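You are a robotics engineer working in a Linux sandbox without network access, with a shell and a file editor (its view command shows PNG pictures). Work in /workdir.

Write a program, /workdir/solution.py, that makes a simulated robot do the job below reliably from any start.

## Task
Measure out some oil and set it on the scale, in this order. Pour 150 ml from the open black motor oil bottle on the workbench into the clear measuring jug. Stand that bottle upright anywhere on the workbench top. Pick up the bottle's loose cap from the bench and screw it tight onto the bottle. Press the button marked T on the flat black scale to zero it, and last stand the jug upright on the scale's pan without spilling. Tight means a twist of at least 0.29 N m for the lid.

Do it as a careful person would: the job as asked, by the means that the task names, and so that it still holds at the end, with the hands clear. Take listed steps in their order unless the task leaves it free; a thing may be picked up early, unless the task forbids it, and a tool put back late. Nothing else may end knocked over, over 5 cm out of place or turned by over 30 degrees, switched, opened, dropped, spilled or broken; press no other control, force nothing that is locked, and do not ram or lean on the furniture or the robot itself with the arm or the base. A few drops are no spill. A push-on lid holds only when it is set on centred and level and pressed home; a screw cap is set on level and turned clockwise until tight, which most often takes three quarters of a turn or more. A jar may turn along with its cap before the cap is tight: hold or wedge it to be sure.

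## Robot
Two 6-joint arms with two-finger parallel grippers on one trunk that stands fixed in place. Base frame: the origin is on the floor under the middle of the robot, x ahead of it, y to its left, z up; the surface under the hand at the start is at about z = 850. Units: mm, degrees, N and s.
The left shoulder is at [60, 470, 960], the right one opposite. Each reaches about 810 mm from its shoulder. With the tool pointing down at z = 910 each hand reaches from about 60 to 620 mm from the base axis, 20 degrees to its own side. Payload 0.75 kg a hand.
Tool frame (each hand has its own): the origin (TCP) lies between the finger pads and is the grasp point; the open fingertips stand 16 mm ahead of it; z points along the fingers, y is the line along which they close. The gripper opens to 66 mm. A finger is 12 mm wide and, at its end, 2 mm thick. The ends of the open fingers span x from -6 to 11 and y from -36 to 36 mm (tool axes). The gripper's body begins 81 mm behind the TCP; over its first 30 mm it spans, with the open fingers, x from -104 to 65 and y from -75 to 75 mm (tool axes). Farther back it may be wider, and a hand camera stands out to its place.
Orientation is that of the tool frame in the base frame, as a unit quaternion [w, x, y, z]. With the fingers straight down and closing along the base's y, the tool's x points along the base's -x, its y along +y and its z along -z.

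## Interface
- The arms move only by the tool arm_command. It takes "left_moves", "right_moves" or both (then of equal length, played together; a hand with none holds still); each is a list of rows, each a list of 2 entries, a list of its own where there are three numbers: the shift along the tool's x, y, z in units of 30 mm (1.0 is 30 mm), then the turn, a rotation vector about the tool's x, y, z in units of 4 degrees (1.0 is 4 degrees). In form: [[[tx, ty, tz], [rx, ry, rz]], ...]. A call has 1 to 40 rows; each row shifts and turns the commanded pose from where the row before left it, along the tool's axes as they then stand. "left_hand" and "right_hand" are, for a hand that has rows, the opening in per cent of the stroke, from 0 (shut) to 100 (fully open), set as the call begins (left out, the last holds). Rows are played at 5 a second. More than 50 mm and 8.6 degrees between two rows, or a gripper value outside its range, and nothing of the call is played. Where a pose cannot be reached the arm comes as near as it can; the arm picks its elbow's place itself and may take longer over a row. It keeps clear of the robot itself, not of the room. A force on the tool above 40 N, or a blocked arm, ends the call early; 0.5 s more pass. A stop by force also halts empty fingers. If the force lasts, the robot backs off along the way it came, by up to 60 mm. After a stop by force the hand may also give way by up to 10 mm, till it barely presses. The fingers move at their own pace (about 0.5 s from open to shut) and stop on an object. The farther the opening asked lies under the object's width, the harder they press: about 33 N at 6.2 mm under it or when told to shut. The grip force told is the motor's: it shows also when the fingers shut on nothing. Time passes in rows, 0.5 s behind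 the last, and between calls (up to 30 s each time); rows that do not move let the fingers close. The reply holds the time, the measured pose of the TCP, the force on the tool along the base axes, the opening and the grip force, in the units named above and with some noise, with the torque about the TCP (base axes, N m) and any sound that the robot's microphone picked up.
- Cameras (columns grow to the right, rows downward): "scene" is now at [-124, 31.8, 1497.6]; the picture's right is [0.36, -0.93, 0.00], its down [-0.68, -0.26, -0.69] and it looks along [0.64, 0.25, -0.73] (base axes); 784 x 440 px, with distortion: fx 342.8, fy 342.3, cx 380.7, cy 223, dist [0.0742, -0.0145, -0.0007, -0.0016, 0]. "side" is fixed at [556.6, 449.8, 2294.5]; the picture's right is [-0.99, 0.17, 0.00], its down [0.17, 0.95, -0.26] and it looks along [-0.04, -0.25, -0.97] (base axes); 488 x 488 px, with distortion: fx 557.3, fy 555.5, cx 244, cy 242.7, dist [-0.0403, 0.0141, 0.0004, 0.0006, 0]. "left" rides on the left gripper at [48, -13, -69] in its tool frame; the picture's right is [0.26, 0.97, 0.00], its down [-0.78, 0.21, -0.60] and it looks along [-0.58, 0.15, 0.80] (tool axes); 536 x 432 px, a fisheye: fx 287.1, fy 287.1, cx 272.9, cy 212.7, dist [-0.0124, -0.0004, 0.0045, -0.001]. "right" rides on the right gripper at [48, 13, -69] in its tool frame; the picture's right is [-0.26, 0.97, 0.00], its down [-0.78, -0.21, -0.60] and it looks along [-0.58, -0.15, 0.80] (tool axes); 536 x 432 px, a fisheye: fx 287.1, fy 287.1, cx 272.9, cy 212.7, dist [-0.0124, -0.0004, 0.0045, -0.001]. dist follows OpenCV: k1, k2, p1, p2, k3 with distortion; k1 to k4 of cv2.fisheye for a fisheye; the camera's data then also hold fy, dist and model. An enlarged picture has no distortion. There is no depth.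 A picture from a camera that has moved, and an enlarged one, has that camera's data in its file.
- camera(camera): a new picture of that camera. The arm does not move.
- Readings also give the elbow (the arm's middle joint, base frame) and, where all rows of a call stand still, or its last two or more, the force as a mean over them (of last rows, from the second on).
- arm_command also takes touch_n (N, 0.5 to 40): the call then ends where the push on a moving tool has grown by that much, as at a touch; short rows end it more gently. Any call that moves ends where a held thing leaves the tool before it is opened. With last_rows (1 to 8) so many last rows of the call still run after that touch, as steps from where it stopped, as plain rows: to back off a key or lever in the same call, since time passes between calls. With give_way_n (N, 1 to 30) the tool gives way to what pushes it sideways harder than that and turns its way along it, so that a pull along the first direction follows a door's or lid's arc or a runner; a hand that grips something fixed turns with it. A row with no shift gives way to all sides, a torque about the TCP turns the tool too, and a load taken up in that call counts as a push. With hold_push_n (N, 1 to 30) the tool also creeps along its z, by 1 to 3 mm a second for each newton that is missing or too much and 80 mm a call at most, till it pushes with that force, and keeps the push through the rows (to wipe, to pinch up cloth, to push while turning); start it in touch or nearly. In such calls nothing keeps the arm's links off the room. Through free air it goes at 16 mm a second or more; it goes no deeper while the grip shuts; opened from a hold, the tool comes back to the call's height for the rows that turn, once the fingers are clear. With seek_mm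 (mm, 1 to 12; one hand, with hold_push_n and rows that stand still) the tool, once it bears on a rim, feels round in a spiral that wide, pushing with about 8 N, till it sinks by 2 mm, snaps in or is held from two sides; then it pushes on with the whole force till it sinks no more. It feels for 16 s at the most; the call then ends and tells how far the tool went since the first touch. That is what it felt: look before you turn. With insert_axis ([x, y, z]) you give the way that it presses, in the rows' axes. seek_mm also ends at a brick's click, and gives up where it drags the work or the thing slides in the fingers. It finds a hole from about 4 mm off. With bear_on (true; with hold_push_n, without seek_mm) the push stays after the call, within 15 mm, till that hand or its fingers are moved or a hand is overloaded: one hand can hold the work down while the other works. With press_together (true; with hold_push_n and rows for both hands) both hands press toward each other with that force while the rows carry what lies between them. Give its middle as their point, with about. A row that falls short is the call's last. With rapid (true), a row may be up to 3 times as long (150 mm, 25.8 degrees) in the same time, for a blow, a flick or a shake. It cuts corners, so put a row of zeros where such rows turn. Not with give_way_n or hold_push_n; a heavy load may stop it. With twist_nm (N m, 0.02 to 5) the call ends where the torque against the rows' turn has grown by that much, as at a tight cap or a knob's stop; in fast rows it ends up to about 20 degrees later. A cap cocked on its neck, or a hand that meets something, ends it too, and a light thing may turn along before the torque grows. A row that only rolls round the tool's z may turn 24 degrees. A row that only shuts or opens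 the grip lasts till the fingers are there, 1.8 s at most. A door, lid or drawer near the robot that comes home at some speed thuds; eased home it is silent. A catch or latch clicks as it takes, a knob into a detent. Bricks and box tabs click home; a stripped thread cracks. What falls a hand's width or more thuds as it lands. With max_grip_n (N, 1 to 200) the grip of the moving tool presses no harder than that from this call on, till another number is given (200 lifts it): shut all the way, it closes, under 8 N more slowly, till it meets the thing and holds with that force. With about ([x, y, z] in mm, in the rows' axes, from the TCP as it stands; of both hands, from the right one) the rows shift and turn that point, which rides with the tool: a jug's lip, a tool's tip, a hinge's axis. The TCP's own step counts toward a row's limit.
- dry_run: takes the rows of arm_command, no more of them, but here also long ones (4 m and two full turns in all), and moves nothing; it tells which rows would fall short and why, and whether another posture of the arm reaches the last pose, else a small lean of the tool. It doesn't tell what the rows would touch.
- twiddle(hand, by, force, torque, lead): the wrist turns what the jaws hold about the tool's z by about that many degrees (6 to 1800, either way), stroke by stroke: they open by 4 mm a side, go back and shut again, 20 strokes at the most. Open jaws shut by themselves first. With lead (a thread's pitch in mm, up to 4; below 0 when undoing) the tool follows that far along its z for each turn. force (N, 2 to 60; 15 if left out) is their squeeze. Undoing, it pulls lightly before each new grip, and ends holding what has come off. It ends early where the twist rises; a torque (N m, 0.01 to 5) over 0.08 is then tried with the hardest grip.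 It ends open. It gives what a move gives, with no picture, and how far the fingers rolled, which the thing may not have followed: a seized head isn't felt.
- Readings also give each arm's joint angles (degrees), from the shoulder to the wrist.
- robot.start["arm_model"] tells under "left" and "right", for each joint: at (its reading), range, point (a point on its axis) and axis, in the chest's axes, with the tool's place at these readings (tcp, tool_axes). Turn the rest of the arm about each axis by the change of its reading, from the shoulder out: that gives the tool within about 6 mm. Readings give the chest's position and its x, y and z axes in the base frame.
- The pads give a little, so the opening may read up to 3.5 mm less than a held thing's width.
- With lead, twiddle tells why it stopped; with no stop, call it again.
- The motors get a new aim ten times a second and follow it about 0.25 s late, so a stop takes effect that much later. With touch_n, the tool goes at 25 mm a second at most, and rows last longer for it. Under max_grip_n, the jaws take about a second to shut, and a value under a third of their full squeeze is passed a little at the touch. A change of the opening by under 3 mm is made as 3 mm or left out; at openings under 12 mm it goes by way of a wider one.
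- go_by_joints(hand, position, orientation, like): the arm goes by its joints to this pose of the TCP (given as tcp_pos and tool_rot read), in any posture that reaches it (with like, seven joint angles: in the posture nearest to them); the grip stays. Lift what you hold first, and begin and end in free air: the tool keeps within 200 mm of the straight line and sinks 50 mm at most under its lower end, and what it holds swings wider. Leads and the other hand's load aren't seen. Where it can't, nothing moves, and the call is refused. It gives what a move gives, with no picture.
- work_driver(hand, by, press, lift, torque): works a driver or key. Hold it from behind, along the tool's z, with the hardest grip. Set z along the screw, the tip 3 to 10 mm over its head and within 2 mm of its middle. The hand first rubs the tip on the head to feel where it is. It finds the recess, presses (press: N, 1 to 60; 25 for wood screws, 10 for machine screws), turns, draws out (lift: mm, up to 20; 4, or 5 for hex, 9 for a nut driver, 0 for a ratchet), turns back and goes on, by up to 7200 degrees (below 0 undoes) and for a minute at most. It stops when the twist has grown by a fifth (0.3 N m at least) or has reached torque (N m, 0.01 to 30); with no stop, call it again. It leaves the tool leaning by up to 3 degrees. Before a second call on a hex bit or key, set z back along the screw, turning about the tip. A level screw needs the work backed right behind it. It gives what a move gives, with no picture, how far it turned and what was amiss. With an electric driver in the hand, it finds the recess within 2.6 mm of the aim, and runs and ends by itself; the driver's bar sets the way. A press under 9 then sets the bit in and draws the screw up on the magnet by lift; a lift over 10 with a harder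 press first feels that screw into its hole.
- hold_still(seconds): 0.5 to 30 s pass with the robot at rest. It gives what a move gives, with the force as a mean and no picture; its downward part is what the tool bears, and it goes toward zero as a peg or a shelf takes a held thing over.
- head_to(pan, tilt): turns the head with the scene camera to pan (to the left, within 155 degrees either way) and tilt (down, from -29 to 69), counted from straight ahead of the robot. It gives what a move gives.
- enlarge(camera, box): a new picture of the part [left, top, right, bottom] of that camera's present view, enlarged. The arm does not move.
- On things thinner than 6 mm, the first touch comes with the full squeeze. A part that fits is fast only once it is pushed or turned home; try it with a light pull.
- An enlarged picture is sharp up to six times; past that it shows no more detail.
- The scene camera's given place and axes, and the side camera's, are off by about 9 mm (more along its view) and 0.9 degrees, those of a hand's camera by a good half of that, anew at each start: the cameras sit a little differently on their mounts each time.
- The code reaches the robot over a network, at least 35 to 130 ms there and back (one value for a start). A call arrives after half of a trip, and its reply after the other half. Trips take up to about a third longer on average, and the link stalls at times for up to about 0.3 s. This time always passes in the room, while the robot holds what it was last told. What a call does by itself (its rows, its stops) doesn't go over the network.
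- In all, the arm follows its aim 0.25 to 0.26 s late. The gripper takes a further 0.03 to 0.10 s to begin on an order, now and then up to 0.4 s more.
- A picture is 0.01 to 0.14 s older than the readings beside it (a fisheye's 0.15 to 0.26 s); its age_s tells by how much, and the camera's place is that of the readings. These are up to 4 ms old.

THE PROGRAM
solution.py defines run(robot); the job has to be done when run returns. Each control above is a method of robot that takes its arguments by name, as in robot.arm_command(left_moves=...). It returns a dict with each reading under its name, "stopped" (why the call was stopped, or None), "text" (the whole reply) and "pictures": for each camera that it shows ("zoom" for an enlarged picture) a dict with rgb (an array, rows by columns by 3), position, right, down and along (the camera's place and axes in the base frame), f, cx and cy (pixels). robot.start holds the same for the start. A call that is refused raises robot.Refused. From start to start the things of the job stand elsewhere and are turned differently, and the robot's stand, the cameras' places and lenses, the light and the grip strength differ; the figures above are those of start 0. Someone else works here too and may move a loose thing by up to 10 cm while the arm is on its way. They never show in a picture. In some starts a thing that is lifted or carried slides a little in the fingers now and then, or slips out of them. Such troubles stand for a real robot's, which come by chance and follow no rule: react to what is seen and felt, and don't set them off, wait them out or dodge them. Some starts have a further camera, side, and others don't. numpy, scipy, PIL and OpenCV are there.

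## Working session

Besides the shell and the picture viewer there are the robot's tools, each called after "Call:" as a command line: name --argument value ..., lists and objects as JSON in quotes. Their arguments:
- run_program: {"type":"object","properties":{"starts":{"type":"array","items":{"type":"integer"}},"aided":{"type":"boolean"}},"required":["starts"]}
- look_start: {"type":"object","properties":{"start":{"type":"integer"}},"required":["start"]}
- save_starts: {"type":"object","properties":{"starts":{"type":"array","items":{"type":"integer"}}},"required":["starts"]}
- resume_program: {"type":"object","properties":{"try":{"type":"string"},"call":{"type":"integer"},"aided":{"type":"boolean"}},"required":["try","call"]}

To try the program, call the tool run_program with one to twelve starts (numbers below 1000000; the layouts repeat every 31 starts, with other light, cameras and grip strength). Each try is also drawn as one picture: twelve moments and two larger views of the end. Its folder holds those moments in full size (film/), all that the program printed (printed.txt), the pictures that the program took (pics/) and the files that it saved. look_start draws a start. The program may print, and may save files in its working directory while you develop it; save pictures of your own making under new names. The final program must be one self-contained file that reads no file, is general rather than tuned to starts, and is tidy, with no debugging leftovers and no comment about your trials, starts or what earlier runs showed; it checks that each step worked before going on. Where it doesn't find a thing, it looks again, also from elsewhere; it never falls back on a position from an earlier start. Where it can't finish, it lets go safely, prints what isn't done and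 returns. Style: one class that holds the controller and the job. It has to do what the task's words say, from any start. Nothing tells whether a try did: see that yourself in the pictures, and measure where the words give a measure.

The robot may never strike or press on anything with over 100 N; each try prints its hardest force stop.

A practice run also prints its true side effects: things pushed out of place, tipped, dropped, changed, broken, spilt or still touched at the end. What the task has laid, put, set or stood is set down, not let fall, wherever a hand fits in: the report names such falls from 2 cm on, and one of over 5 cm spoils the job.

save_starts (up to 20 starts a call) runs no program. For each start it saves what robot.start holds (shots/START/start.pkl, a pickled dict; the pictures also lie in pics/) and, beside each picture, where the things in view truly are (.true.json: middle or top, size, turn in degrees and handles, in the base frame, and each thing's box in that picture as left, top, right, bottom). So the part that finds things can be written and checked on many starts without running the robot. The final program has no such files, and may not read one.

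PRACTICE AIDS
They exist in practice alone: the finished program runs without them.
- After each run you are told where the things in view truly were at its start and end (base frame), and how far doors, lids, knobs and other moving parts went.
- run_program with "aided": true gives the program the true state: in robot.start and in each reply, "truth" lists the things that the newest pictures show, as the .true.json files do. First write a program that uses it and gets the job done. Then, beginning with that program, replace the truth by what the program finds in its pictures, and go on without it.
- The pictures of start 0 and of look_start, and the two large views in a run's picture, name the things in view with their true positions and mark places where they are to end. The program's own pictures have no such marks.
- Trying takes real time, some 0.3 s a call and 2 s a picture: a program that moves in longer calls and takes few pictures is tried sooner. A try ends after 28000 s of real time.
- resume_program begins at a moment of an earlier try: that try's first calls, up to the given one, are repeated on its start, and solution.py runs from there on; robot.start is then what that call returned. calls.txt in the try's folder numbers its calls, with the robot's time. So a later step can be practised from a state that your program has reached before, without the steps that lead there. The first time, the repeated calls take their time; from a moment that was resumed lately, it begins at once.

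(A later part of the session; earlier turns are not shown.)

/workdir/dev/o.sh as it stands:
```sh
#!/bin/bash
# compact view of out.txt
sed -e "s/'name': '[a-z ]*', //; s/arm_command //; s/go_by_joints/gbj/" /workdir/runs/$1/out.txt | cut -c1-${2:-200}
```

```bash
cd /workdir && ls -la . src dev && wc -l src/*.py && dev/o.sh 015_start3 | tail -30
```

```text
.:
total 88
drwxr-xr-x 10 agent agent  4096 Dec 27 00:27 .
drwxr-xr-x 22 root  root   4096 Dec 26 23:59 ..
drwxr-xr-x  2 agent agent  4096 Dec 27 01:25 __pycache__
drwxr-xr-x  2 agent agent  4096 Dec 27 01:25 dev
drwxr-xr-x  2 agent agent  4096 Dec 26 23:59 pics
drwxr-xr-x 26 agent agent  4096 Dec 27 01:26 runs
drwxr-xr-x 33 agent agent  4096 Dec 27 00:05 shots
-rw-r--r--  1 agent agent 48024 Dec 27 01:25 solution.py
drwxr-xr-x  2 agent agent  4096 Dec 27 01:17 src
drwxr-xr-x  3 agent agent  4096 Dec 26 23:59 start0
drwxr-xr-x  2 agent agent  4096 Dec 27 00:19 view

dev:
total 160
drwxr-xr-x  2 agent agent 4096 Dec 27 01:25 .
drwxr-xr-x 10 agent agent 4096 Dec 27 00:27 ..
-rw-r--r--  1 agent agent  972 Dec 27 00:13 a1.py
-rw-r--r--  1 agent agent  728 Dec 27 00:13 a2.py
-rw-r--r--  1 agent agent  823 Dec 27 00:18 a3.py
-rw-r--r--  1 agent agent 2228 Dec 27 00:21 a4.py
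-rw-r--r--  1 agent agent 1481 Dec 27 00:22 a5.py
-rw-r--r--  1 agent agent  715 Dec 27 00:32 a6.py
-rw-r--r--  1 agent agent 6762 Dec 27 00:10 base.py
-rw-r--r--  1 agent agent 1197 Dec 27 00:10 e1.py
-rw-r--r--  1 agent agent 1857 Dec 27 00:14 e2.py
-rw-r--r--  1 agent agent 1441 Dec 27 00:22 e3.py
-rw-r--r--  1 agent agent  579 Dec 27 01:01 e4.py
-rw-r--r--  1 agent agent 1409 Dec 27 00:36 e5.py
-rw-r--r--  1 agent agent  780 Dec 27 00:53 e6.py
-rw-r--r--  1 agent agent  714 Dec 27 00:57 e7.py
-rw-r--r--  1 agent agent 2417 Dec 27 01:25 e8.py
-rw-r--r--  1 agent agent 2247 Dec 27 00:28 harness.py
-rw-r--r--  1 agent agent 2276 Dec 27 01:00 lib.py
-rwxr-xr-x  1 agent agent   97 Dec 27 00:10 mk.sh
-rw-r--r--  1 agent agent  731 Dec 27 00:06 mont.py
-rwxr-xr-x  1 agent agent  155 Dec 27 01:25 o.sh
-rw-r--r--  1 agent agent 3568 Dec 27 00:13 reg.py
-rw-r--r--  1 agent agent 1346 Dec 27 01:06 sb.py
-rw-r--r--  1 agent agent 1990 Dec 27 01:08 shape.py
-rw-r--r--  1 agent agent 1011 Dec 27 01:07 sj.py
-rw-r--r--  1 agent agent 1026 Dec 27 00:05 summ.py
-rw-r--r--  1 agent agent  646 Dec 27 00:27 t_kin.py
-rw-r--r--  1 agent agent 1137 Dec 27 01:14 t_search.py
-rw-r--r--  1 agent agent  295 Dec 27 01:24 v1.py
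-rw-r--r--  1 agent agent  609 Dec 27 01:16 v2.py
-rw-r--r--  1 agent agent 4164 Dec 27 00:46 v3.py
-rw-r--r--  1 agent agent 1862 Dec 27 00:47 v4.py
-rw-r--r--  1 agent agent 1219 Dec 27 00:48 v5.py
-rw-r--r--  1 agent agent 1557 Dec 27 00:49 v6.py
-rw-r--r--  1 agent agent 1952 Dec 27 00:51 v7.py
-rw-r--r--  1 agent agent 1106 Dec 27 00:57 v8.py
-rw-r--r--  1 agent agent  522 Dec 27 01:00 v9.py

src:
total 64
drwxr-xr-x  2 agent agent  4096 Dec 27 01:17 .
drwxr-xr-x 10 agent agent  4096 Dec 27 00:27 ..
-rw-r--r--  1 agent agent   693 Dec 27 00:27 10_head.py
-rw-r--r--  1 agent agent 14178 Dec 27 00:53 20_geom.py
-rw-r--r--  1 agent agent  8456 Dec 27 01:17 30_fit.py
-rw-r--r--  1 agent agent  5313 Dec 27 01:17 40_things.py
-rw-r--r--  1 agent agent 10808 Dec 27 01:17 50_control.py
-rw-r--r--  1 agent agent  3912 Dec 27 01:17 55_world.py
   17 src/10_head.py
  344 src/20_geom.py
  161 src/30_fit.py
  108 src/40_things.py
  222 src/50_control.py
   70 src/55_world.py
  922 total
       [0., 1., 0.],
       [0., 0., 1.]])), (150, 900, 2000, 0, 450, 0)), ((array([346., 827., 850.]), array([[1., 0., 0.],
       [0., 1., 0.],
       [0., 0., 1.]])), (-170, 5, 200, 0, 22, 0)), ((array([346., 827., 850.]), array([[1., 0., 0.],
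       [0., 1., 0.],
       [0., 0., 1.]])), (-330, 5, 175, 0, 95, 0))]
bottle [447.7 527.5 850. ] 171.51156356858542
jug [399.  197.4 850. ] -153.62653465384724
cap [301.5 319.5 850. ] 0.0
hd -8.488436431414584 [-24.6  14.6 150.8 -34.  -77.8   8.1] 10.499999999999972
Traceback (most recent call last):
  File "solution.py", line 956, in harness
    try: body(d)
         ~~~~^^^
  File "solution.py", line 968, in body
    d.swing(h,(G[0]+UP*230+back,tool_axes(hd,110))); d.go(h,(G[0]+UP*150+back,A))
    ~~~~~~~^^^^^^^^^^^^^^^^^^^^^^^^^^^^^^^^^^^^^^^^
  File "solution.py", line 721, in swing
    reply = self.call("gbj", hand=hand, position=position.tolist(),
  File "solution.py", line 937, in call
    r=OilJob.call(s,name,**kw); s.n+=1; s.see(r)
  File "solution.py", line 649, in call
    reply = getattr(self.robot, name)(**arguments)
Refused: it found no way there; nothing moved
```

```bash
cd /workdir && cat src/10_head.py src/20_geom.py
```

```text
"""Pour 150 ml of oil into the jug, cap the bottle, zero the scale and stand the jug on it.

Units are mm, degrees, N and s, in the robot's base frame. The program first calibrates the head
camera, the hand cameras and the arms' joints against each other on the bench's paint. After that
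it finds each thing by fitting its outline in enlarged pictures, and looks again before it grips.
"""
import cv2
import numpy as np
from scipy.ndimage import map_coordinates
from scipy.optimize import least_squares
from scipy.spatial.transform import Rotation

HANDS = ("left", "right")
JOINTS = [0, 1, 3, 4, 5, 6]
UP = np.array([0.0, 0.0, 1.0])
STILL = [[0.0, 0.0, 0.0], [0.0, 0.0, 0.0]]
BENCH_Z = 850.0


# ---------------------------------------------------------------- geometry

def unit(v):
    v = np.asarray(v, float)
    return v / (np.linalg.norm(v, axis=-1, keepdims=True) + 1e-12)


def wrap(angle):
    return (angle + 180.0) % 360.0 - 180.0


def bearing(v):
    return float(np.degrees(np.arctan2(v[1], v[0])))


def level(heading):
    """The level unit vector with this heading."""
    a = np.radians(heading)
    return np.stack([np.cos(a), np.sin(a), np.zeros_like(a)], -1)


def at_height(point, z):
    return np.array([point[0], point[1], z], float)


def turn(vector):
    """The rotation matrix of a rotation vector in degrees."""
    return cv2.Rodrigues(np.radians(np.asarray(vector, float)))[0]


def turn_vector(matrix):
    return np.degrees(Rotation.from_matrix(matrix).as_rotvec())


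def tool_axes(heading, lean=0.0, roll=0.0):
    """Tool axes: fingers down, leaned toward the heading (90 is level), then rolled."""
    return turn([0, 0, heading]) @ turn([0, 180 - lean, 0]) @ turn([0, 0, roll])


def placed(pose, points):
    """Base-frame points of points that are given in a pose's own axes."""
    return pose[0] + points @ pose[1].T


def local(pose, points):
    return (points - pose[0]) @ pose[1]


def compose(pose, inner):
    return placed(pose, inner[0]), pose[1] @ inner[1]


def relative(pose, other):
    return local(pose, other[0]), pose[1].T @ other[1]


def nudged(pose, change):
    """The pose after a shift and a turn along its own axes."""
    return compose(pose, (change[:3], turn(change[3:])))


def standing(place, yaw=0.0, z=BENCH_Z):
    return at_height(place, z), turn([0, 0, yaw])


def blend(a, b, share):
    """The pose that lies this share of the way from pose a to pose b."""
    return a[0] + (b[0] - a[0]) * share, a[1] @ turn(turn_vector(a[1].T @ b[1]) * share)


def gap(a, b):
    """Distance and angle between two poses."""
    return np.linalg.norm(b[0] - a[0]), np.linalg.norm(turn_vector(a[1].T @ b[1]))


# ---------------------------------------------------------------- cameras

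def camera_of(picture):
    u, _, v = np.linalg.svd(np.array([picture[k] for k in ("right", "down", "along")], float).T)
    return {"p": np.array(picture["position"], float), "R": u @ v, "rgb": picture["rgb"],
            "f": np.array([picture["f"], picture.get("fy", picture["f"])], float),
            "c": np.array([picture["cx"], picture["cy"]], float),
            "fisheye": picture.get("model") == "fisheye", "dist": picture.get("dist")}


def shifted(cam, change):
    """The camera after a shift and a turn along the base axes."""
    return dict(cam, p=cam["p"] + change[:3], R=turn(change[3:6]) @ cam["R"])


def to_pixels(cam, d):
    k = cam["dist"]
    if cam["fisheye"]:
        r = np.hypot(d[..., 0], d[..., 1]) + 1e-12
        t = np.arctan2(r, d[..., 2])
        m = d[..., :2] * (t * np.polyval([k[3], k[2], k[1], k[0], 1], t * t) / r)[..., None]
    else:
        m = d[..., :2] / np.maximum(d[..., 2:], 1e-3)
        if k is not None:
            x, y = m[..., 0], m[..., 1]
            r2 = np.minimum(x * x + y * y, 3.5)
            g = np.polyval([k[4], k[1], k[0], 1], r2)
            m = np.stack([x * g + 2 * k[2] * x * y + k[3] * (r2 + 2 * x * x),
                          y * g + k[2] * (r2 + 2 * y * y) + 2 * k[3] * x * y], -1)
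    return m * cam["f"] + cam["c"]


def project(cam, points):
    return to_pixels(cam, (np.asarray(points, float) - cam["p"]) @ cam["R"])


def rays(cam, pixels):
    """The lines of sight of pixels, as unit vectors in the base frame."""
    pixels = np.asarray(pixels, float)
    m = (pixels - cam["c"]) / cam["f"]
    if cam["fisheye"]:
        k = cam["dist"]
        r = t = np.linalg.norm(m, axis=-1, keepdims=True) + 1e-12
        for _ in range(6):
            t = r / np.polyval([k[3], k[2], k[1], k[0], 1], t * t)
        d = np.concatenate([m * np.sin(t) / r, np.cos(t)], -1)
    else:
        d = np.concatenate([m, np.ones_like(m[..., :1])], -1)
        for _ in range(0 if cam["dist"] is None else 12):
            d[..., :2] += 0.85 * (pixels - to_pixels(cam, d)) / cam["f"]
    return unit(d) @ cam["R"].T


def meet_level(origin, directions, z):
    return origin + directions * ((z - origin[2]) / directions[..., 2])[..., None]


def on_level(cam, pixels, z):
    return meet_level(cam["p"], rays(cam, pixels), z)


def in_view(cam, pixels, margin=2):
    rows, columns = cam["rgb"].shape[:2]
    u, v = pixels[..., 0], pixels[..., 1]
    return (u > margin) & (u < columns - 1 - margin) & (v > margin) & (v < rows - 1 - margin)


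def blur(image, sigma):
    return cv2.GaussianBlur(np.asarray(image, np.float32), (0, 0), sigma)


def disc(size):
    return cv2.getStructuringElement(cv2.MORPH_ELLIPSE, (size, size))


def level_grid(x_range, y_range, z, step=1.0):
    """Points of a level plane, laid out as seen from above with x up and y to the left."""
    xs = np.arange(x_range[1], x_range[0], -step)
    ys = np.arange(y_range[1], y_range[0], -step)
    return np.stack([*np.meshgrid(xs, ys, indexing="ij"), np.full((len(xs), len(ys)), z)], -1)


def grid_points(grid, cells):
    """The points of a level grid at (column, row) cells."""
    cells = np.asarray(cells, float)
    return (grid[0, 0] + cells[..., :1] * (grid[0, 1] - grid[0, 0])
            + cells[..., 1:] * (grid[1, 0] - grid[0, 0]))


def drape(cams, grid):
    """What the cameras show at a grid of points, and where any of them shows something."""
    image = np.zeros(grid.shape, np.float32)
    seen = np.zeros(grid.shape[:2], bool)
    for cam in cams:
        uv = project(cam, grid).astype(np.float32)
        inside = in_view(cam, uv) & ((grid - cam["p"]) @ cam["R"][:, 2] > 0)
        part = cv2.remap(cam["rgb"].astype(np.float32), uv[..., 0], uv[..., 1], cv2.INTER_LINEAR)
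        both = inside & seen
        if both.sum() > 500:
            part *= image[both].mean(0) / part[both].mean(0)
        image[inside & ~seen] = part[inside & ~seen]
        seen |= inside
    return image, seen


# ---------------------------------------------------------------- arm kinematics

def arm_of(start, hand):
    """Link lengths, joint senses and ranges of one arm, from the robot's own model."""
    model = start["arm_model"][hand]
    points = np.array(model["point"], float) + start["chest position"]
    shoulder, elbow, wrist = points[1], points[3], points[5]
    sense = float(np.sign(model["axis"][0][2]))
    upper = elbow - shoulder
    ahead = level(sense * model["at"][0])
    return {"shoulder": shoulder, "upper": np.linalg.norm(upper),
            "fore": np.linalg.norm(wrist - elbow),
            "tool": np.linalg.norm(np.array(model["tcp"]) + start["chest position"] - wrist),
            "crank": np.degrees(np.arctan2(upper @ ahead, upper[2])) - model["at"][1],
            "sense": np.array([sense, 1, 1, sense, 1, sense]),
            "range": np.array(model["range"], float)[JOINTS]}


def arm_chain(arm, joints):
    """Elbow, wrist, TCP and tool axes at these joint angles."""
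    q = joints * arm["sense"]
    base = turn([0, 0, q[0]])
    elbow = arm["shoulder"] + (base @ turn([0, q[1] + arm["crank"], 0]))[:, 2] * arm["upper"]
    fore = base @ turn([0, q[1] + q[2] - 90, 0])
    wrist = elbow + fore[:, 0] * arm["fore"]
    axes = fore @ turn([q[3], 0, 0]) @ turn([0, q[4], 0]) @ turn([q[5], 0, 0]) @ turn([0, 90, 0])
    return elbow, wrist, wrist + axes[:, 2] * arm["tool"], axes


def arm_joints(arm, pose, like=None):
    """The joint angles for a pose, with the wrist posture nearest to like; None if too far."""
    reach = pose[0] - pose[1][:, 2] * arm["tool"] - arm["shoulder"]
    span, a, b = np.linalg.norm(reach), arm["upper"], arm["fore"]
    if not 60 < span < a + b - 1:
        return None
    rise = np.degrees(np.arctan2(reach[2], np.hypot(reach[0], reach[1])))
    upper = rise + np.degrees(np.arccos((a * a + span * span - b * b) / (2 * a * span)))
    fore = rise - np.degrees(np.arccos((b * b + span * span - a * a) / (2 * b * span)))
    shoulder = 90 - upper - arm["crank"]
    m = (turn([0, 0, bearing(reach)]) @ turn([0, -fore, 0])).T @ pose[1] @ turn([0, -90, 0])
    twist, bend, roll = np.degrees([np.arctan2(m[1, 0], -m[2, 0]),
                                    np.arccos(np.clip(m[0, 0], -1, 1)),
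                                    np.arctan2(m[0, 1], m[0, 2])])
    first = [bearing(reach), shoulder, 90 - fore - shoulder]
    options = [np.array(first + wrist) * arm["sense"]
               for wrist in ([twist, bend, roll], [wrap(twist + 180), -bend, wrap(roll + 180)])]
    return min(options, key=lambda q: abs(q[3] - (0 if like is None else like[3])))


def joint_room(arm, joints):
    """How many degrees the joint that is nearest to its end still has."""
    if joints is None:
        return -90.0
    return float(min((joints - arm["range"][:, 0]).min(), (arm["range"][:, 1] - joints).min()))


def arm_foot(arm, errors):
    """The true pose of the arm's foot, as a shift and a turn of the base frame."""
    rotation = turn([errors[9], errors[10], 0])
    return arm["shoulder"] + errors[6:9] - rotation @ arm["shoulder"], rotation


def corrected(arm, joints, errors, pose):
    """Where a pose that rides on the tool truly is, given where it is read."""
    read = arm_chain(arm, joints)[2:]
    true = compose(arm_foot(arm, errors), arm_chain(arm, joints + errors[:6])[2:])
    return compose(true, relative(read, pose))


def hand_camera(arm, joints, errors, cam):
    """A hand camera with the errors of the arm and of its mount taken out."""
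    axes = arm_chain(arm, joints)[3]
    mounted = cam["p"] + axes @ errors[11:14], turn(axes @ errors[14:17]) @ cam["R"]
    p, rotation = corrected(arm, joints, errors, mounted)
    return dict(cam, p=p, R=rotation)


# ---------------------------------------------------------------- matching the bench's paint

def blueness(image):
    return np.log(image[..., 2] + 8.0) - np.log(image[..., 0] + 8.0)


def paint_pattern(image, seen):
    """The chips and scratches of the blue paint, evened out, and where the paint is."""
    blue = blueness(blur(image, 1.0))
    typical = np.percentile(blue[seen], 85) if seen.any() else 1.0
    paint = ((blue > max(0.3 * typical, 0.08)) & seen).astype(np.uint8)
    paint = cv2.morphologyEx(paint, cv2.MORPH_OPEN, disc(5))
    paint = cv2.morphologyEx(paint, cv2.MORPH_CLOSE, disc(21)) & seen.astype(np.uint8)
    paint = cv2.erode(paint, disc(7)).astype(np.float32)
    red = np.log(image[..., 0] + 8.0) * paint
    detail = paint * (blur(red, 1.5) / (blur(paint, 1.5) + 1e-3)
                      - blur(red, 6) / (blur(paint, 6) + 1e-3))
    spread = np.sqrt(blur(detail ** 2, 15) / (blur(paint, 15) + 1e-3)) + 0.004
    return np.clip(detail / spread, -2, 3.5), paint


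def peak_offset(before, at, after):
    return 0.5 * (before - after) / (before - 2 * at + after - 1e-9)


def match_patches(chart, pattern, paint, search, half=24):
    """Rows of (column, row) in the pattern and (column, row) of the same patch in the chart."""
    found = []
    padded = cv2.copyMakeBorder(chart, search, search, search, search, cv2.BORDER_CONSTANT)
    size = 2 * half + 1
    energy = np.sqrt(np.maximum(cv2.boxFilter(padded ** 2, -1, (size, size)), 0.5)) * size
    for r in range(half, chart.shape[0] - half, half):
        for c in range(half, chart.shape[1] - half, half):
            window = np.s_[r - half:r + half + 1, c - half:c + half + 1]
            if paint[window].mean() < 0.7:
                continue
            area = padded[r - half:r + half + 1 + 2 * search, c - half:c + half + 1 + 2 * search]
            score = cv2.matchTemplate(area, pattern[window], cv2.TM_CCORR)
            score /= np.linalg.norm(pattern[window]) + 1e-6
            score /= energy[r:r + 2 * search + 1, c:c + 2 * search + 1]
            i, j = np.unravel_index(score.argmax(), score.shape)
            if score[i, j] > 0.35 and 0 < min(i, j) and max(i, j) < 2 * search:
                found.append([c, r, c + j - search + peak_offset(*score[i, j - 1:j + 2]),
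                              r + i - search + peak_offset(*score[i - 1:i + 2, j])])
    return np.array(found).reshape(-1, 4)


def bench_misfit(cam, sights, targets):
    return (meet_level(cam["p"], sights @ cam["R"].T, BENCH_Z) - targets)[:, :2].ravel()


def register(cam, grid, chart):
    """Match a hand picture to the chart: sights in the camera's axes and their bench points."""
    change = np.zeros(6)
    for search, slack in ((60, 12.0), (12, 2.0), (5, 0.7)):
        moved = shifted(cam, change)
        pairs = match_patches(chart, *paint_pattern(*drape([moved], grid)), search)
        if len(pairs) < 10:
            return None
        moves = pairs[:, 2:] - pairs[:, :2]
        apart = np.linalg.norm(pairs[:, None, :2] - pairs[None, :, :2], axis=-1)
        agree = np.linalg.norm(moves[:, None] - moves[None], axis=-1) < 3 + 0.1 * apart
        pairs = pairs[agree[(agree & (apart < 150)).sum(1).argmax()]]
        sights = unit(grid_points(grid, pairs[:, :2]) - moved["p"]) @ moved["R"]
        targets = grid_points(grid, pairs[:, 2:])
        for scale in (slack, slack / 3):
            fit = least_squares(lambda x: np.r_[bench_misfit(shifted(cam, x), sights, targets),
                                                x / [25, 25, 25, 8, 8, 8]],
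                                change, loss="cauchy", f_scale=max(scale, 0.7), max_nfev=25)
            change = fit.x
    good = np.linalg.norm(fit.fun[:-6].reshape(-1, 2), axis=1) < 1.5
    if good.sum() < 15 or good.mean() < 0.6:
        return None
    keep = np.flatnonzero(good)
    keep = keep[np.linspace(0, len(keep) - 1, min(len(keep), 60)).astype(int)]
    return sights[keep], targets[keep]


def match_weights(cam, sights, targets):
    """Weights of one picture's matches, which share a little play in the arm's pose."""
    play = np.diag([0.25, 0.25, 0.25, 0.04, 0.04, 0.04])
    base = bench_misfit(cam, sights, targets)
    shared = np.array([bench_misfit(shifted(cam, x), sights, targets) - base for x in play]).T
    values, vectors = np.linalg.eigh(shared @ shared.T + 0.4 ** 2 * np.eye(len(base)))
    return (vectors / np.sqrt(values)).T
```

```bash
cd /workdir && cat src/30_fit.py src/40_things.py
```

```text
# ---------------------------------------------------------------- fitting outlines

def mesh_edges(grid):
    """Convex edges of a mesh of rings: middles, vectors and the normals of the two faces."""
    after = np.roll(grid, -1, 1)
    normals = unit(np.cross(after[:-1] - grid[1:], after[1:] - grid[:-1]))
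    centres = (grid[:-1] + grid[1:] + after[:-1] + after[1:]) / 4
    kinds = [(grid[:-1], grid[1:], np.roll(normals, 1, 1), normals,
              centres - np.roll(centres, 1, 1)),
             (grid[1:-1], after[1:-1], normals[:-1], normals[1:], centres[1:] - centres[:-1])]
    edges = [np.stack([(a + b) / 2, b - a, n, m], -2)[((m - n) * step).sum(-1) > 1e-6]
             for a, b, n, m, step in kinds]
    return np.concatenate(edges)


def finer(table, step):
    """A table of rows that begin with a radius and a height, filled in to this spacing."""
    table = np.array(table, float)
    parts = [np.linspace(a, b, int(np.hypot(*(b - a)[:2]) / step) + 1, endpoint=False)
             for a, b in zip(table[:-1], table[1:])]
    return np.concatenate(parts + [table[-1:]])


def rounded(table, count=72, step=3.0):
    """Rings from rows of half length, height, half width and corner radius, from the bottom up."""
    around = level(np.r_[0, np.arange(0.5, 360), 360])
    rings = []
    for length, z, width, corner in finer(table, step):
        ring = np.sign(around.round(9)) * [length - corner, width - corner, 0] + corner * around
        way = np.r_[0, np.cumsum(np.linalg.norm(np.diff(ring, axis=0), axis=1))]
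        marks = np.linspace(0, way[-1], count, endpoint=False)
        rings.append(np.stack([np.interp(marks, way, v) for v in ring.T], -1) + z * UP)
    return np.array(rings)


def lathe(profile, count=72, step=3.0):
    """The rings of a round thing with this profile of radii and heights."""
    return rounded([(r, z, r, r) for r, z in profile], count, step)


def outline(edges, eye):
    """Points, outward normals and lengths of the line where a mesh turns away from the eye."""
    sight = unit(eye - edges[:, 0])
    a, b = (edges[:, 2] * sight).sum(1), (edges[:, 3] * sight).sum(1)
    on = a * b < 0
    edges, sight = edges[on], sight[on]
    normals = unit(np.abs(b[on, None]) * edges[:, 2] + np.abs(a[on, None]) * edges[:, 3])
    lengths = np.abs((np.cross(normals, sight) * edges[:, 1]).sum(1))
    keep = lengths > 0.2
    return edges[keep, 0], normals[keep], lengths[keep]


def sample(image, uv):
    uv = np.asarray(uv, np.float32)
    flat = uv.reshape(-1, uv.shape[-2], 2)
    values = cv2.remap(image, flat[..., 0], flat[..., 1], cv2.INTER_LINEAR,
                       borderMode=cv2.BORDER_REPLICATE)
    return values.reshape(uv.shape[:-1] + image.shape[2:])


def seen_outline(cam, edges, pose):
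    """The outline within a picture: own points, pixels, normals, pixels a mm and lengths."""
    points, normals, lengths = outline(edges, local(pose, cam["p"]))
    uv = project(cam, placed(pose, points))
    along = np.cross(normals, unit(points - local(pose, cam["p"])))
    tangents = project(cam, placed(pose, points + 0.1 * along)) - uv
    outward = project(cam, placed(pose, points + 0.1 * normals)) - uv
    across = unit(tangents[:, ::-1] * [1, -1])
    scale = (across * outward).sum(1) * 10
    inside = in_view(cam, uv, 4)
    return [v[inside] for v in (points, uv, across * np.sign(scale)[:, None], np.abs(scale),
                                lengths)]


def find_edges(image, uv, across, reach, strength):
    """How many pixels outward the best edge lies from each point, and how strong it is."""
    steps = np.linspace(-1, 1, 2 * int(np.max(reach, initial=2)) + 9)
    offsets = steps * (np.reshape(reach, (-1, 1)) + 1.5)
    spots = uv[:, None] + offsets[..., None] * across[:, None]
    sideways = across[:, None, ::-1] * [1, -1]
    rise = sum(sample(image, spots + side + across[:, None])
               - sample(image, spots + side - across[:, None])
               for side in (-1.5 * sideways, 0, 1.5 * sideways)) / 3
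    power = strength(rise)
    peaks = (power[:, 1:-1] >= power[:, :-2]) & (power[:, 1:-1] > power[:, 2:])
    rated = power[:, 1:-1] * peaks * np.exp(-1.2 * steps[1:-1] ** 2)
    rows, best = np.arange(len(uv)), rated.argmax(1) + 1
    fine = peak_offset(power[rows, best - 1], power[rows, best], power[rows, best + 1])
    shift = offsets[rows, best] + np.clip(fine, -1, 1) * (offsets[:, 1] - offsets[:, 0])
    return shift, power[rows, best] * (rated.max(1, initial=0) > 0)


def fit_outline(cams, thing, pose, spread, reaches=(8, 4, 2, 1.2)):
    """Fit a thing's pose to its edges in pictures; also gives the share of outline that fits."""
    images = [thing["image"](cam["rgb"]) for cam in cams]
    spread, change, share = np.array(spread, float), np.zeros(6), 0.0
    free = np.flatnonzero(spread > 0)
    for reach in reaches:
        now, slopes, misses, weights = nudged(pose, change), [], [], []
        for cam, image in zip(cams, images):
            points, uv, across, scale, lengths = seen_outline(cam, thing["edges"], now)
            if len(uv) < 8:
                continue
            shift, power = find_edges(image, uv, across, reach * scale, thing["strength"])
            moves = [project(cam, placed(nudged(pose, change + 0.1 * step), points)) - uv
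                     for step in np.eye(6)[free]]
            slopes.append(10 * (np.array(moves) * across).sum(-1).T / scale[:, None])
            misses.append(shift / scale)
            weights.append(np.c_[lengths, np.clip(power, 0, 1)])
        if not slopes:
            return pose, 0.0
        slopes, misses, (lengths, trust) = (np.concatenate(slopes), np.concatenate(misses),
                                            np.concatenate(weights).T)
        step = np.zeros(len(free))
        for width in reach * np.array([1.0, 0.6, 0.4, 0.3, 0.25, 0.25]):
            w = lengths * trust / (1 + ((misses - slopes @ step) / width) ** 2) ** 2 / 2
            step = np.linalg.solve((slopes.T * w) @ slopes + np.diag(spread[free] ** -2),
                                   (slopes.T * w) @ misses - change[free] / spread[free] ** 2)
        change[free] += step
        share = np.average(trust * (np.abs(misses - slopes @ step) < 0.7), weights=lengths)
    return nudged(pose, change), float(share)


def edge_directions(image, faint):
    """Each pixel's edge direction at twice its angle, with a length that nears 1 on clear edges."""
    du, dv = (cv2.Sobel(image, cv2.CV_32F, *order, scale=0.25).reshape(*image.shape[:2], -1)
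              for order in ((1, 0), (0, 1)))
    field = np.stack([(du * du - dv * dv).sum(-1), (2 * du * dv).sum(-1)], -1)
    return field / ((du * du + dv * dv).sum(-1) + faint ** 2)[..., None]


def search(cam, thing, x_range, y_range, step, count, z=BENCH_Z):
    """The best separate standing poses in an area, by how their outlines lie along edges."""
    grid = level_grid(x_range, y_range, z, step)
    field = edge_directions(thing["image"](cam["rgb"]), thing["faint"])
    per_mm = cam["f"][0] / np.linalg.norm(grid.mean((0, 1)) - cam["p"])
    field = blur(field, max(0.4 * step * per_mm, 0.6))
    found = []
    for rows in np.array_split(grid, 1 + int(np.ptp(x_range) / 110), 0):
        for block in np.array_split(rows, 1 + int(np.ptp(y_range) / 110), 1):
            spots = block.reshape(-1, 3)
            middle = spots.mean(0)
            for yaw in np.arange(0, thing["period"], 2 * step):
                pose = standing(middle, yaw, z)
                points, uv, across, _, lengths = seen_outline(cam, thing["edges"], pose)
                if len(uv) < 20:
                    continue
                way = np.cumsum(lengths)
                pick = np.searchsorted(way, np.linspace(0, 0.999, 150) * way[-1])
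                points, uv, (u, v) = placed(pose, points[pick]), uv[pick], across[pick].T
                slopes = np.array([project(cam, points + axis) - uv for axis in np.eye(3)[:2]])
                values = sample(field, uv + np.tensordot((spots - middle)[:, :2], slopes, 1))
                scores = values.reshape(len(spots), -1) @ np.c_[u * u - v * v, 2 * u * v].ravel()
                found.append((scores.max(), spots[scores.argmax()], yaw))
    best = []
    for _, spot, yaw in sorted(found, key=lambda entry: -entry[0]):
        if len(best) < count and all(np.linalg.norm(spot - other[0]) > 30 for other in best):
            best.append(standing(spot, yaw, z))
    return best


# ---------------------------------------------------------------- the things

def redness(rgb):
    rgb = blur(rgb, 0.8)
    return ((rgb[..., 0] - rgb[..., 1:].max(-1)) / (rgb.max(-1) + 25))[..., None]


def log_colours(rgb):
    return blur(np.log(rgb + 20.0), 0.8)


def contrast(full):
    return lambda rise: np.linalg.norm(rise, axis=-1) / full


def jug_edges():
    """A tapered beaker with its spout toward -x and a flat hook of a handle toward +x."""
    wall = lathe([(0.1, 0), (48, 0), (48.8, 1.5), (JUG_RADIUS, JUG_HEIGHT),
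                  (JUG_RADIUS - 1.5, JUG_HEIGHT), (JUG_RADIUS - 1.7, JUG_HEIGHT - 3)], 96)
    angles = np.arange(96) * 360 / 96
    spout = np.clip(1 - np.abs(angles - 180) / 36, 0, 1) ** 1.6
    rise = np.clip((wall[..., 2] - 107) / (JUG_HEIGHT - 107), 0, 1) ** 2
    wall += 14.3 * (spout * rise)[..., None] * level(angles)
    path = np.insert(finer([(57, 133), (80, 132), (90, 125), (93, 112), (92, 70), (89, 34)], 3),
                     1, 0, axis=1)
    normals = np.cross([0, 1, 0], unit(np.gradient(path, axis=0)))
    around = level(np.arange(16) * 22.5)
    handle = path[:, None] + 4.5 * around[:, :1] * normals[:, None] + 11 * around * [0, 1, 0]
    floor = lathe([(46.5, 1.5), (47, 2.5), (0.1, 2.5)], 96, 50)
    return np.concatenate([mesh_edges(part) for part in (wall, handle, floor)])


def scale_edges():
    """A flat slab with its display and its button toward -x."""
    def slab(length, width, corner, low, high, count):
        return rounded([(length, low, width, corner), (length, high, width, corner),
                        (0.1, high, 0.1, 0.1)], count, 200)

    parts = (slab(110, 85, 20, 13, PAN_Z, 240), slab(12, 30, 0.5, 17.9, PAN_Z, 64) + [-86, 0, 0],
             slab(9, 9, 9, PAN_Z, BUTTON[2], 24) + BUTTON * [1, 1, 0])
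    return np.concatenate([mesh_edges(part) for part in parts])


CAP_HEIGHT = 22.0
MOUTH_Z, MOUTH_RADIUS = 210.0, 16.6
JUG_HEIGHT, JUG_RADIUS = 145.0, 59.1
PAN_Z, PAN, BUTTON = 18.0, np.array([18.0, 0.0, 18.0]), np.array([-86.0, -55.0, 21.0])
THINGS = {
    "cap": {"edges": mesh_edges(lathe([(0.1, 0), (19.8, 0), (19.8, 1.5), (19.4, 2), (19.3, 20.3),
                                       (18, CAP_HEIGHT), (0.1, CAP_HEIGHT)], 48)),
            "image": redness, "strength": lambda rise: -rise[..., 0] / 0.12,
            "faint": 0.15, "period": 1, "enough": 0.45,
            "solids": [(-20, 20, 20, 0, 22, 20)]},
    "bottle": {"edges": mesh_edges(rounded(
        [(0.1, 0, 0.1, 0.1), (53, 0, 24, 15), (56.5, 2, 27, 17), (58.1, 6, 28.5, 18.5),
         (58.1, 135, 28.5, 18.5), (57.7, 148, 27.8, 18.5), (54.3, 158, 26.8, 19.5),
         (43, 170, 23.7, 19.3), (30.3, 182, 22, 18), (19, 192, 18.8, 17), (16.5, 198, 16.5, 16.5),
         (16.6, 210, 16.6, 16.6), (16.2, 210, 16.2, 16.2), (16.2, 207, 16.2, 16.2)], 96)),
        "image": log_colours, "strength": contrast(0.12), "faint": 0.08, "period": 180,
        "enough": 0.58, "solids": [(-58.5, 58.5, 29, 0, 165, 15), (-45, 45, 25, 0, 182, 18),
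                                   (-30, 30, 22, 0, 194, 18), (-17, 17, 17, 0, 212, 17)]},
    "jug": {"edges": jug_edges(), "image": log_colours, "strength": contrast(0.06),
            "faint": 0.04, "period": 360, "enough": 0.46,
            "solids": [(-60, 60, 60, 0, 145, 60), (-74, 0, 20, 110, 145, 15),
                       (0, 101, 12, 25, 140, 3)]},
    "scale": {"edges": scale_edges(), "image": log_colours, "strength": contrast(0.12),
              "faint": 0.08, "period": 360, "enough": 0.62,
              "solids": [(-110, 110, 85, 0, 21, 15)]}}


# ---------------------------------------------------------------- room to move

def box_points(low, high, step=14.0):
    """Points on the faces of a box."""
    axes = [np.linspace(a, b, int(np.ceil(abs(b - a) / step)) + 1) for a, b in zip(low, high)]
    points = np.stack(np.meshgrid(*axes), -1).reshape(-1, 3)
    return points[((points == low) | (points == high)).any(1)]


def finger_points(opening):
    """Points on both fingers, in the tool's axes."""
    parts = [((-29, 6, -74), (31, 30, -45)), ((-19, 4, -45), (22, 24, -28)),
             ((-11, 2, -28), (15, 16, -8)), ((-6, 0, -8), (11, 6, 16))]
    finger = np.concatenate([box_points(*part) for part in parts]) + [0, opening / 2, 0]
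    return np.concatenate([finger, finger * [1, -1, 1]])


HAND_BODY = np.concatenate([box_points(*part) for part in (
    ((-22, -76, -101), (22, 76, -74)), ((-116, -24, -139), (-38, 24, -97)),
    ((20, -30, -96), (65, 30, -69)), ((-42, -42, -235), (42, 42, -101)))])


def solid_distance(pose, solid, points):
    """Distances to an upright block: its ends in x, half width, foot, top and corner radius."""
    start, end, width, foot, top, corner = solid
    d = (np.abs(local(pose, points) - [(start + end) / 2, 0, (foot + top) / 2])
         - [(end - start) / 2 - corner, width - corner, (top - foot) / 2])
    side = np.linalg.norm(np.maximum(d[:, :2], 0), axis=1) + np.minimum(d[:, :2].max(1), 0) - corner
    return (np.hypot(np.maximum(side, 0), np.maximum(d[:, 2], 0))
            + np.minimum(np.maximum(side, d[:, 2]), 0))


def thing_points(name):
    """Points all over a thing, in its own axes."""
    points = THINGS[name]["edges"][:, 0]
    return points[np.unique((points / 12).round(), axis=0, return_index=True)[1]]
```

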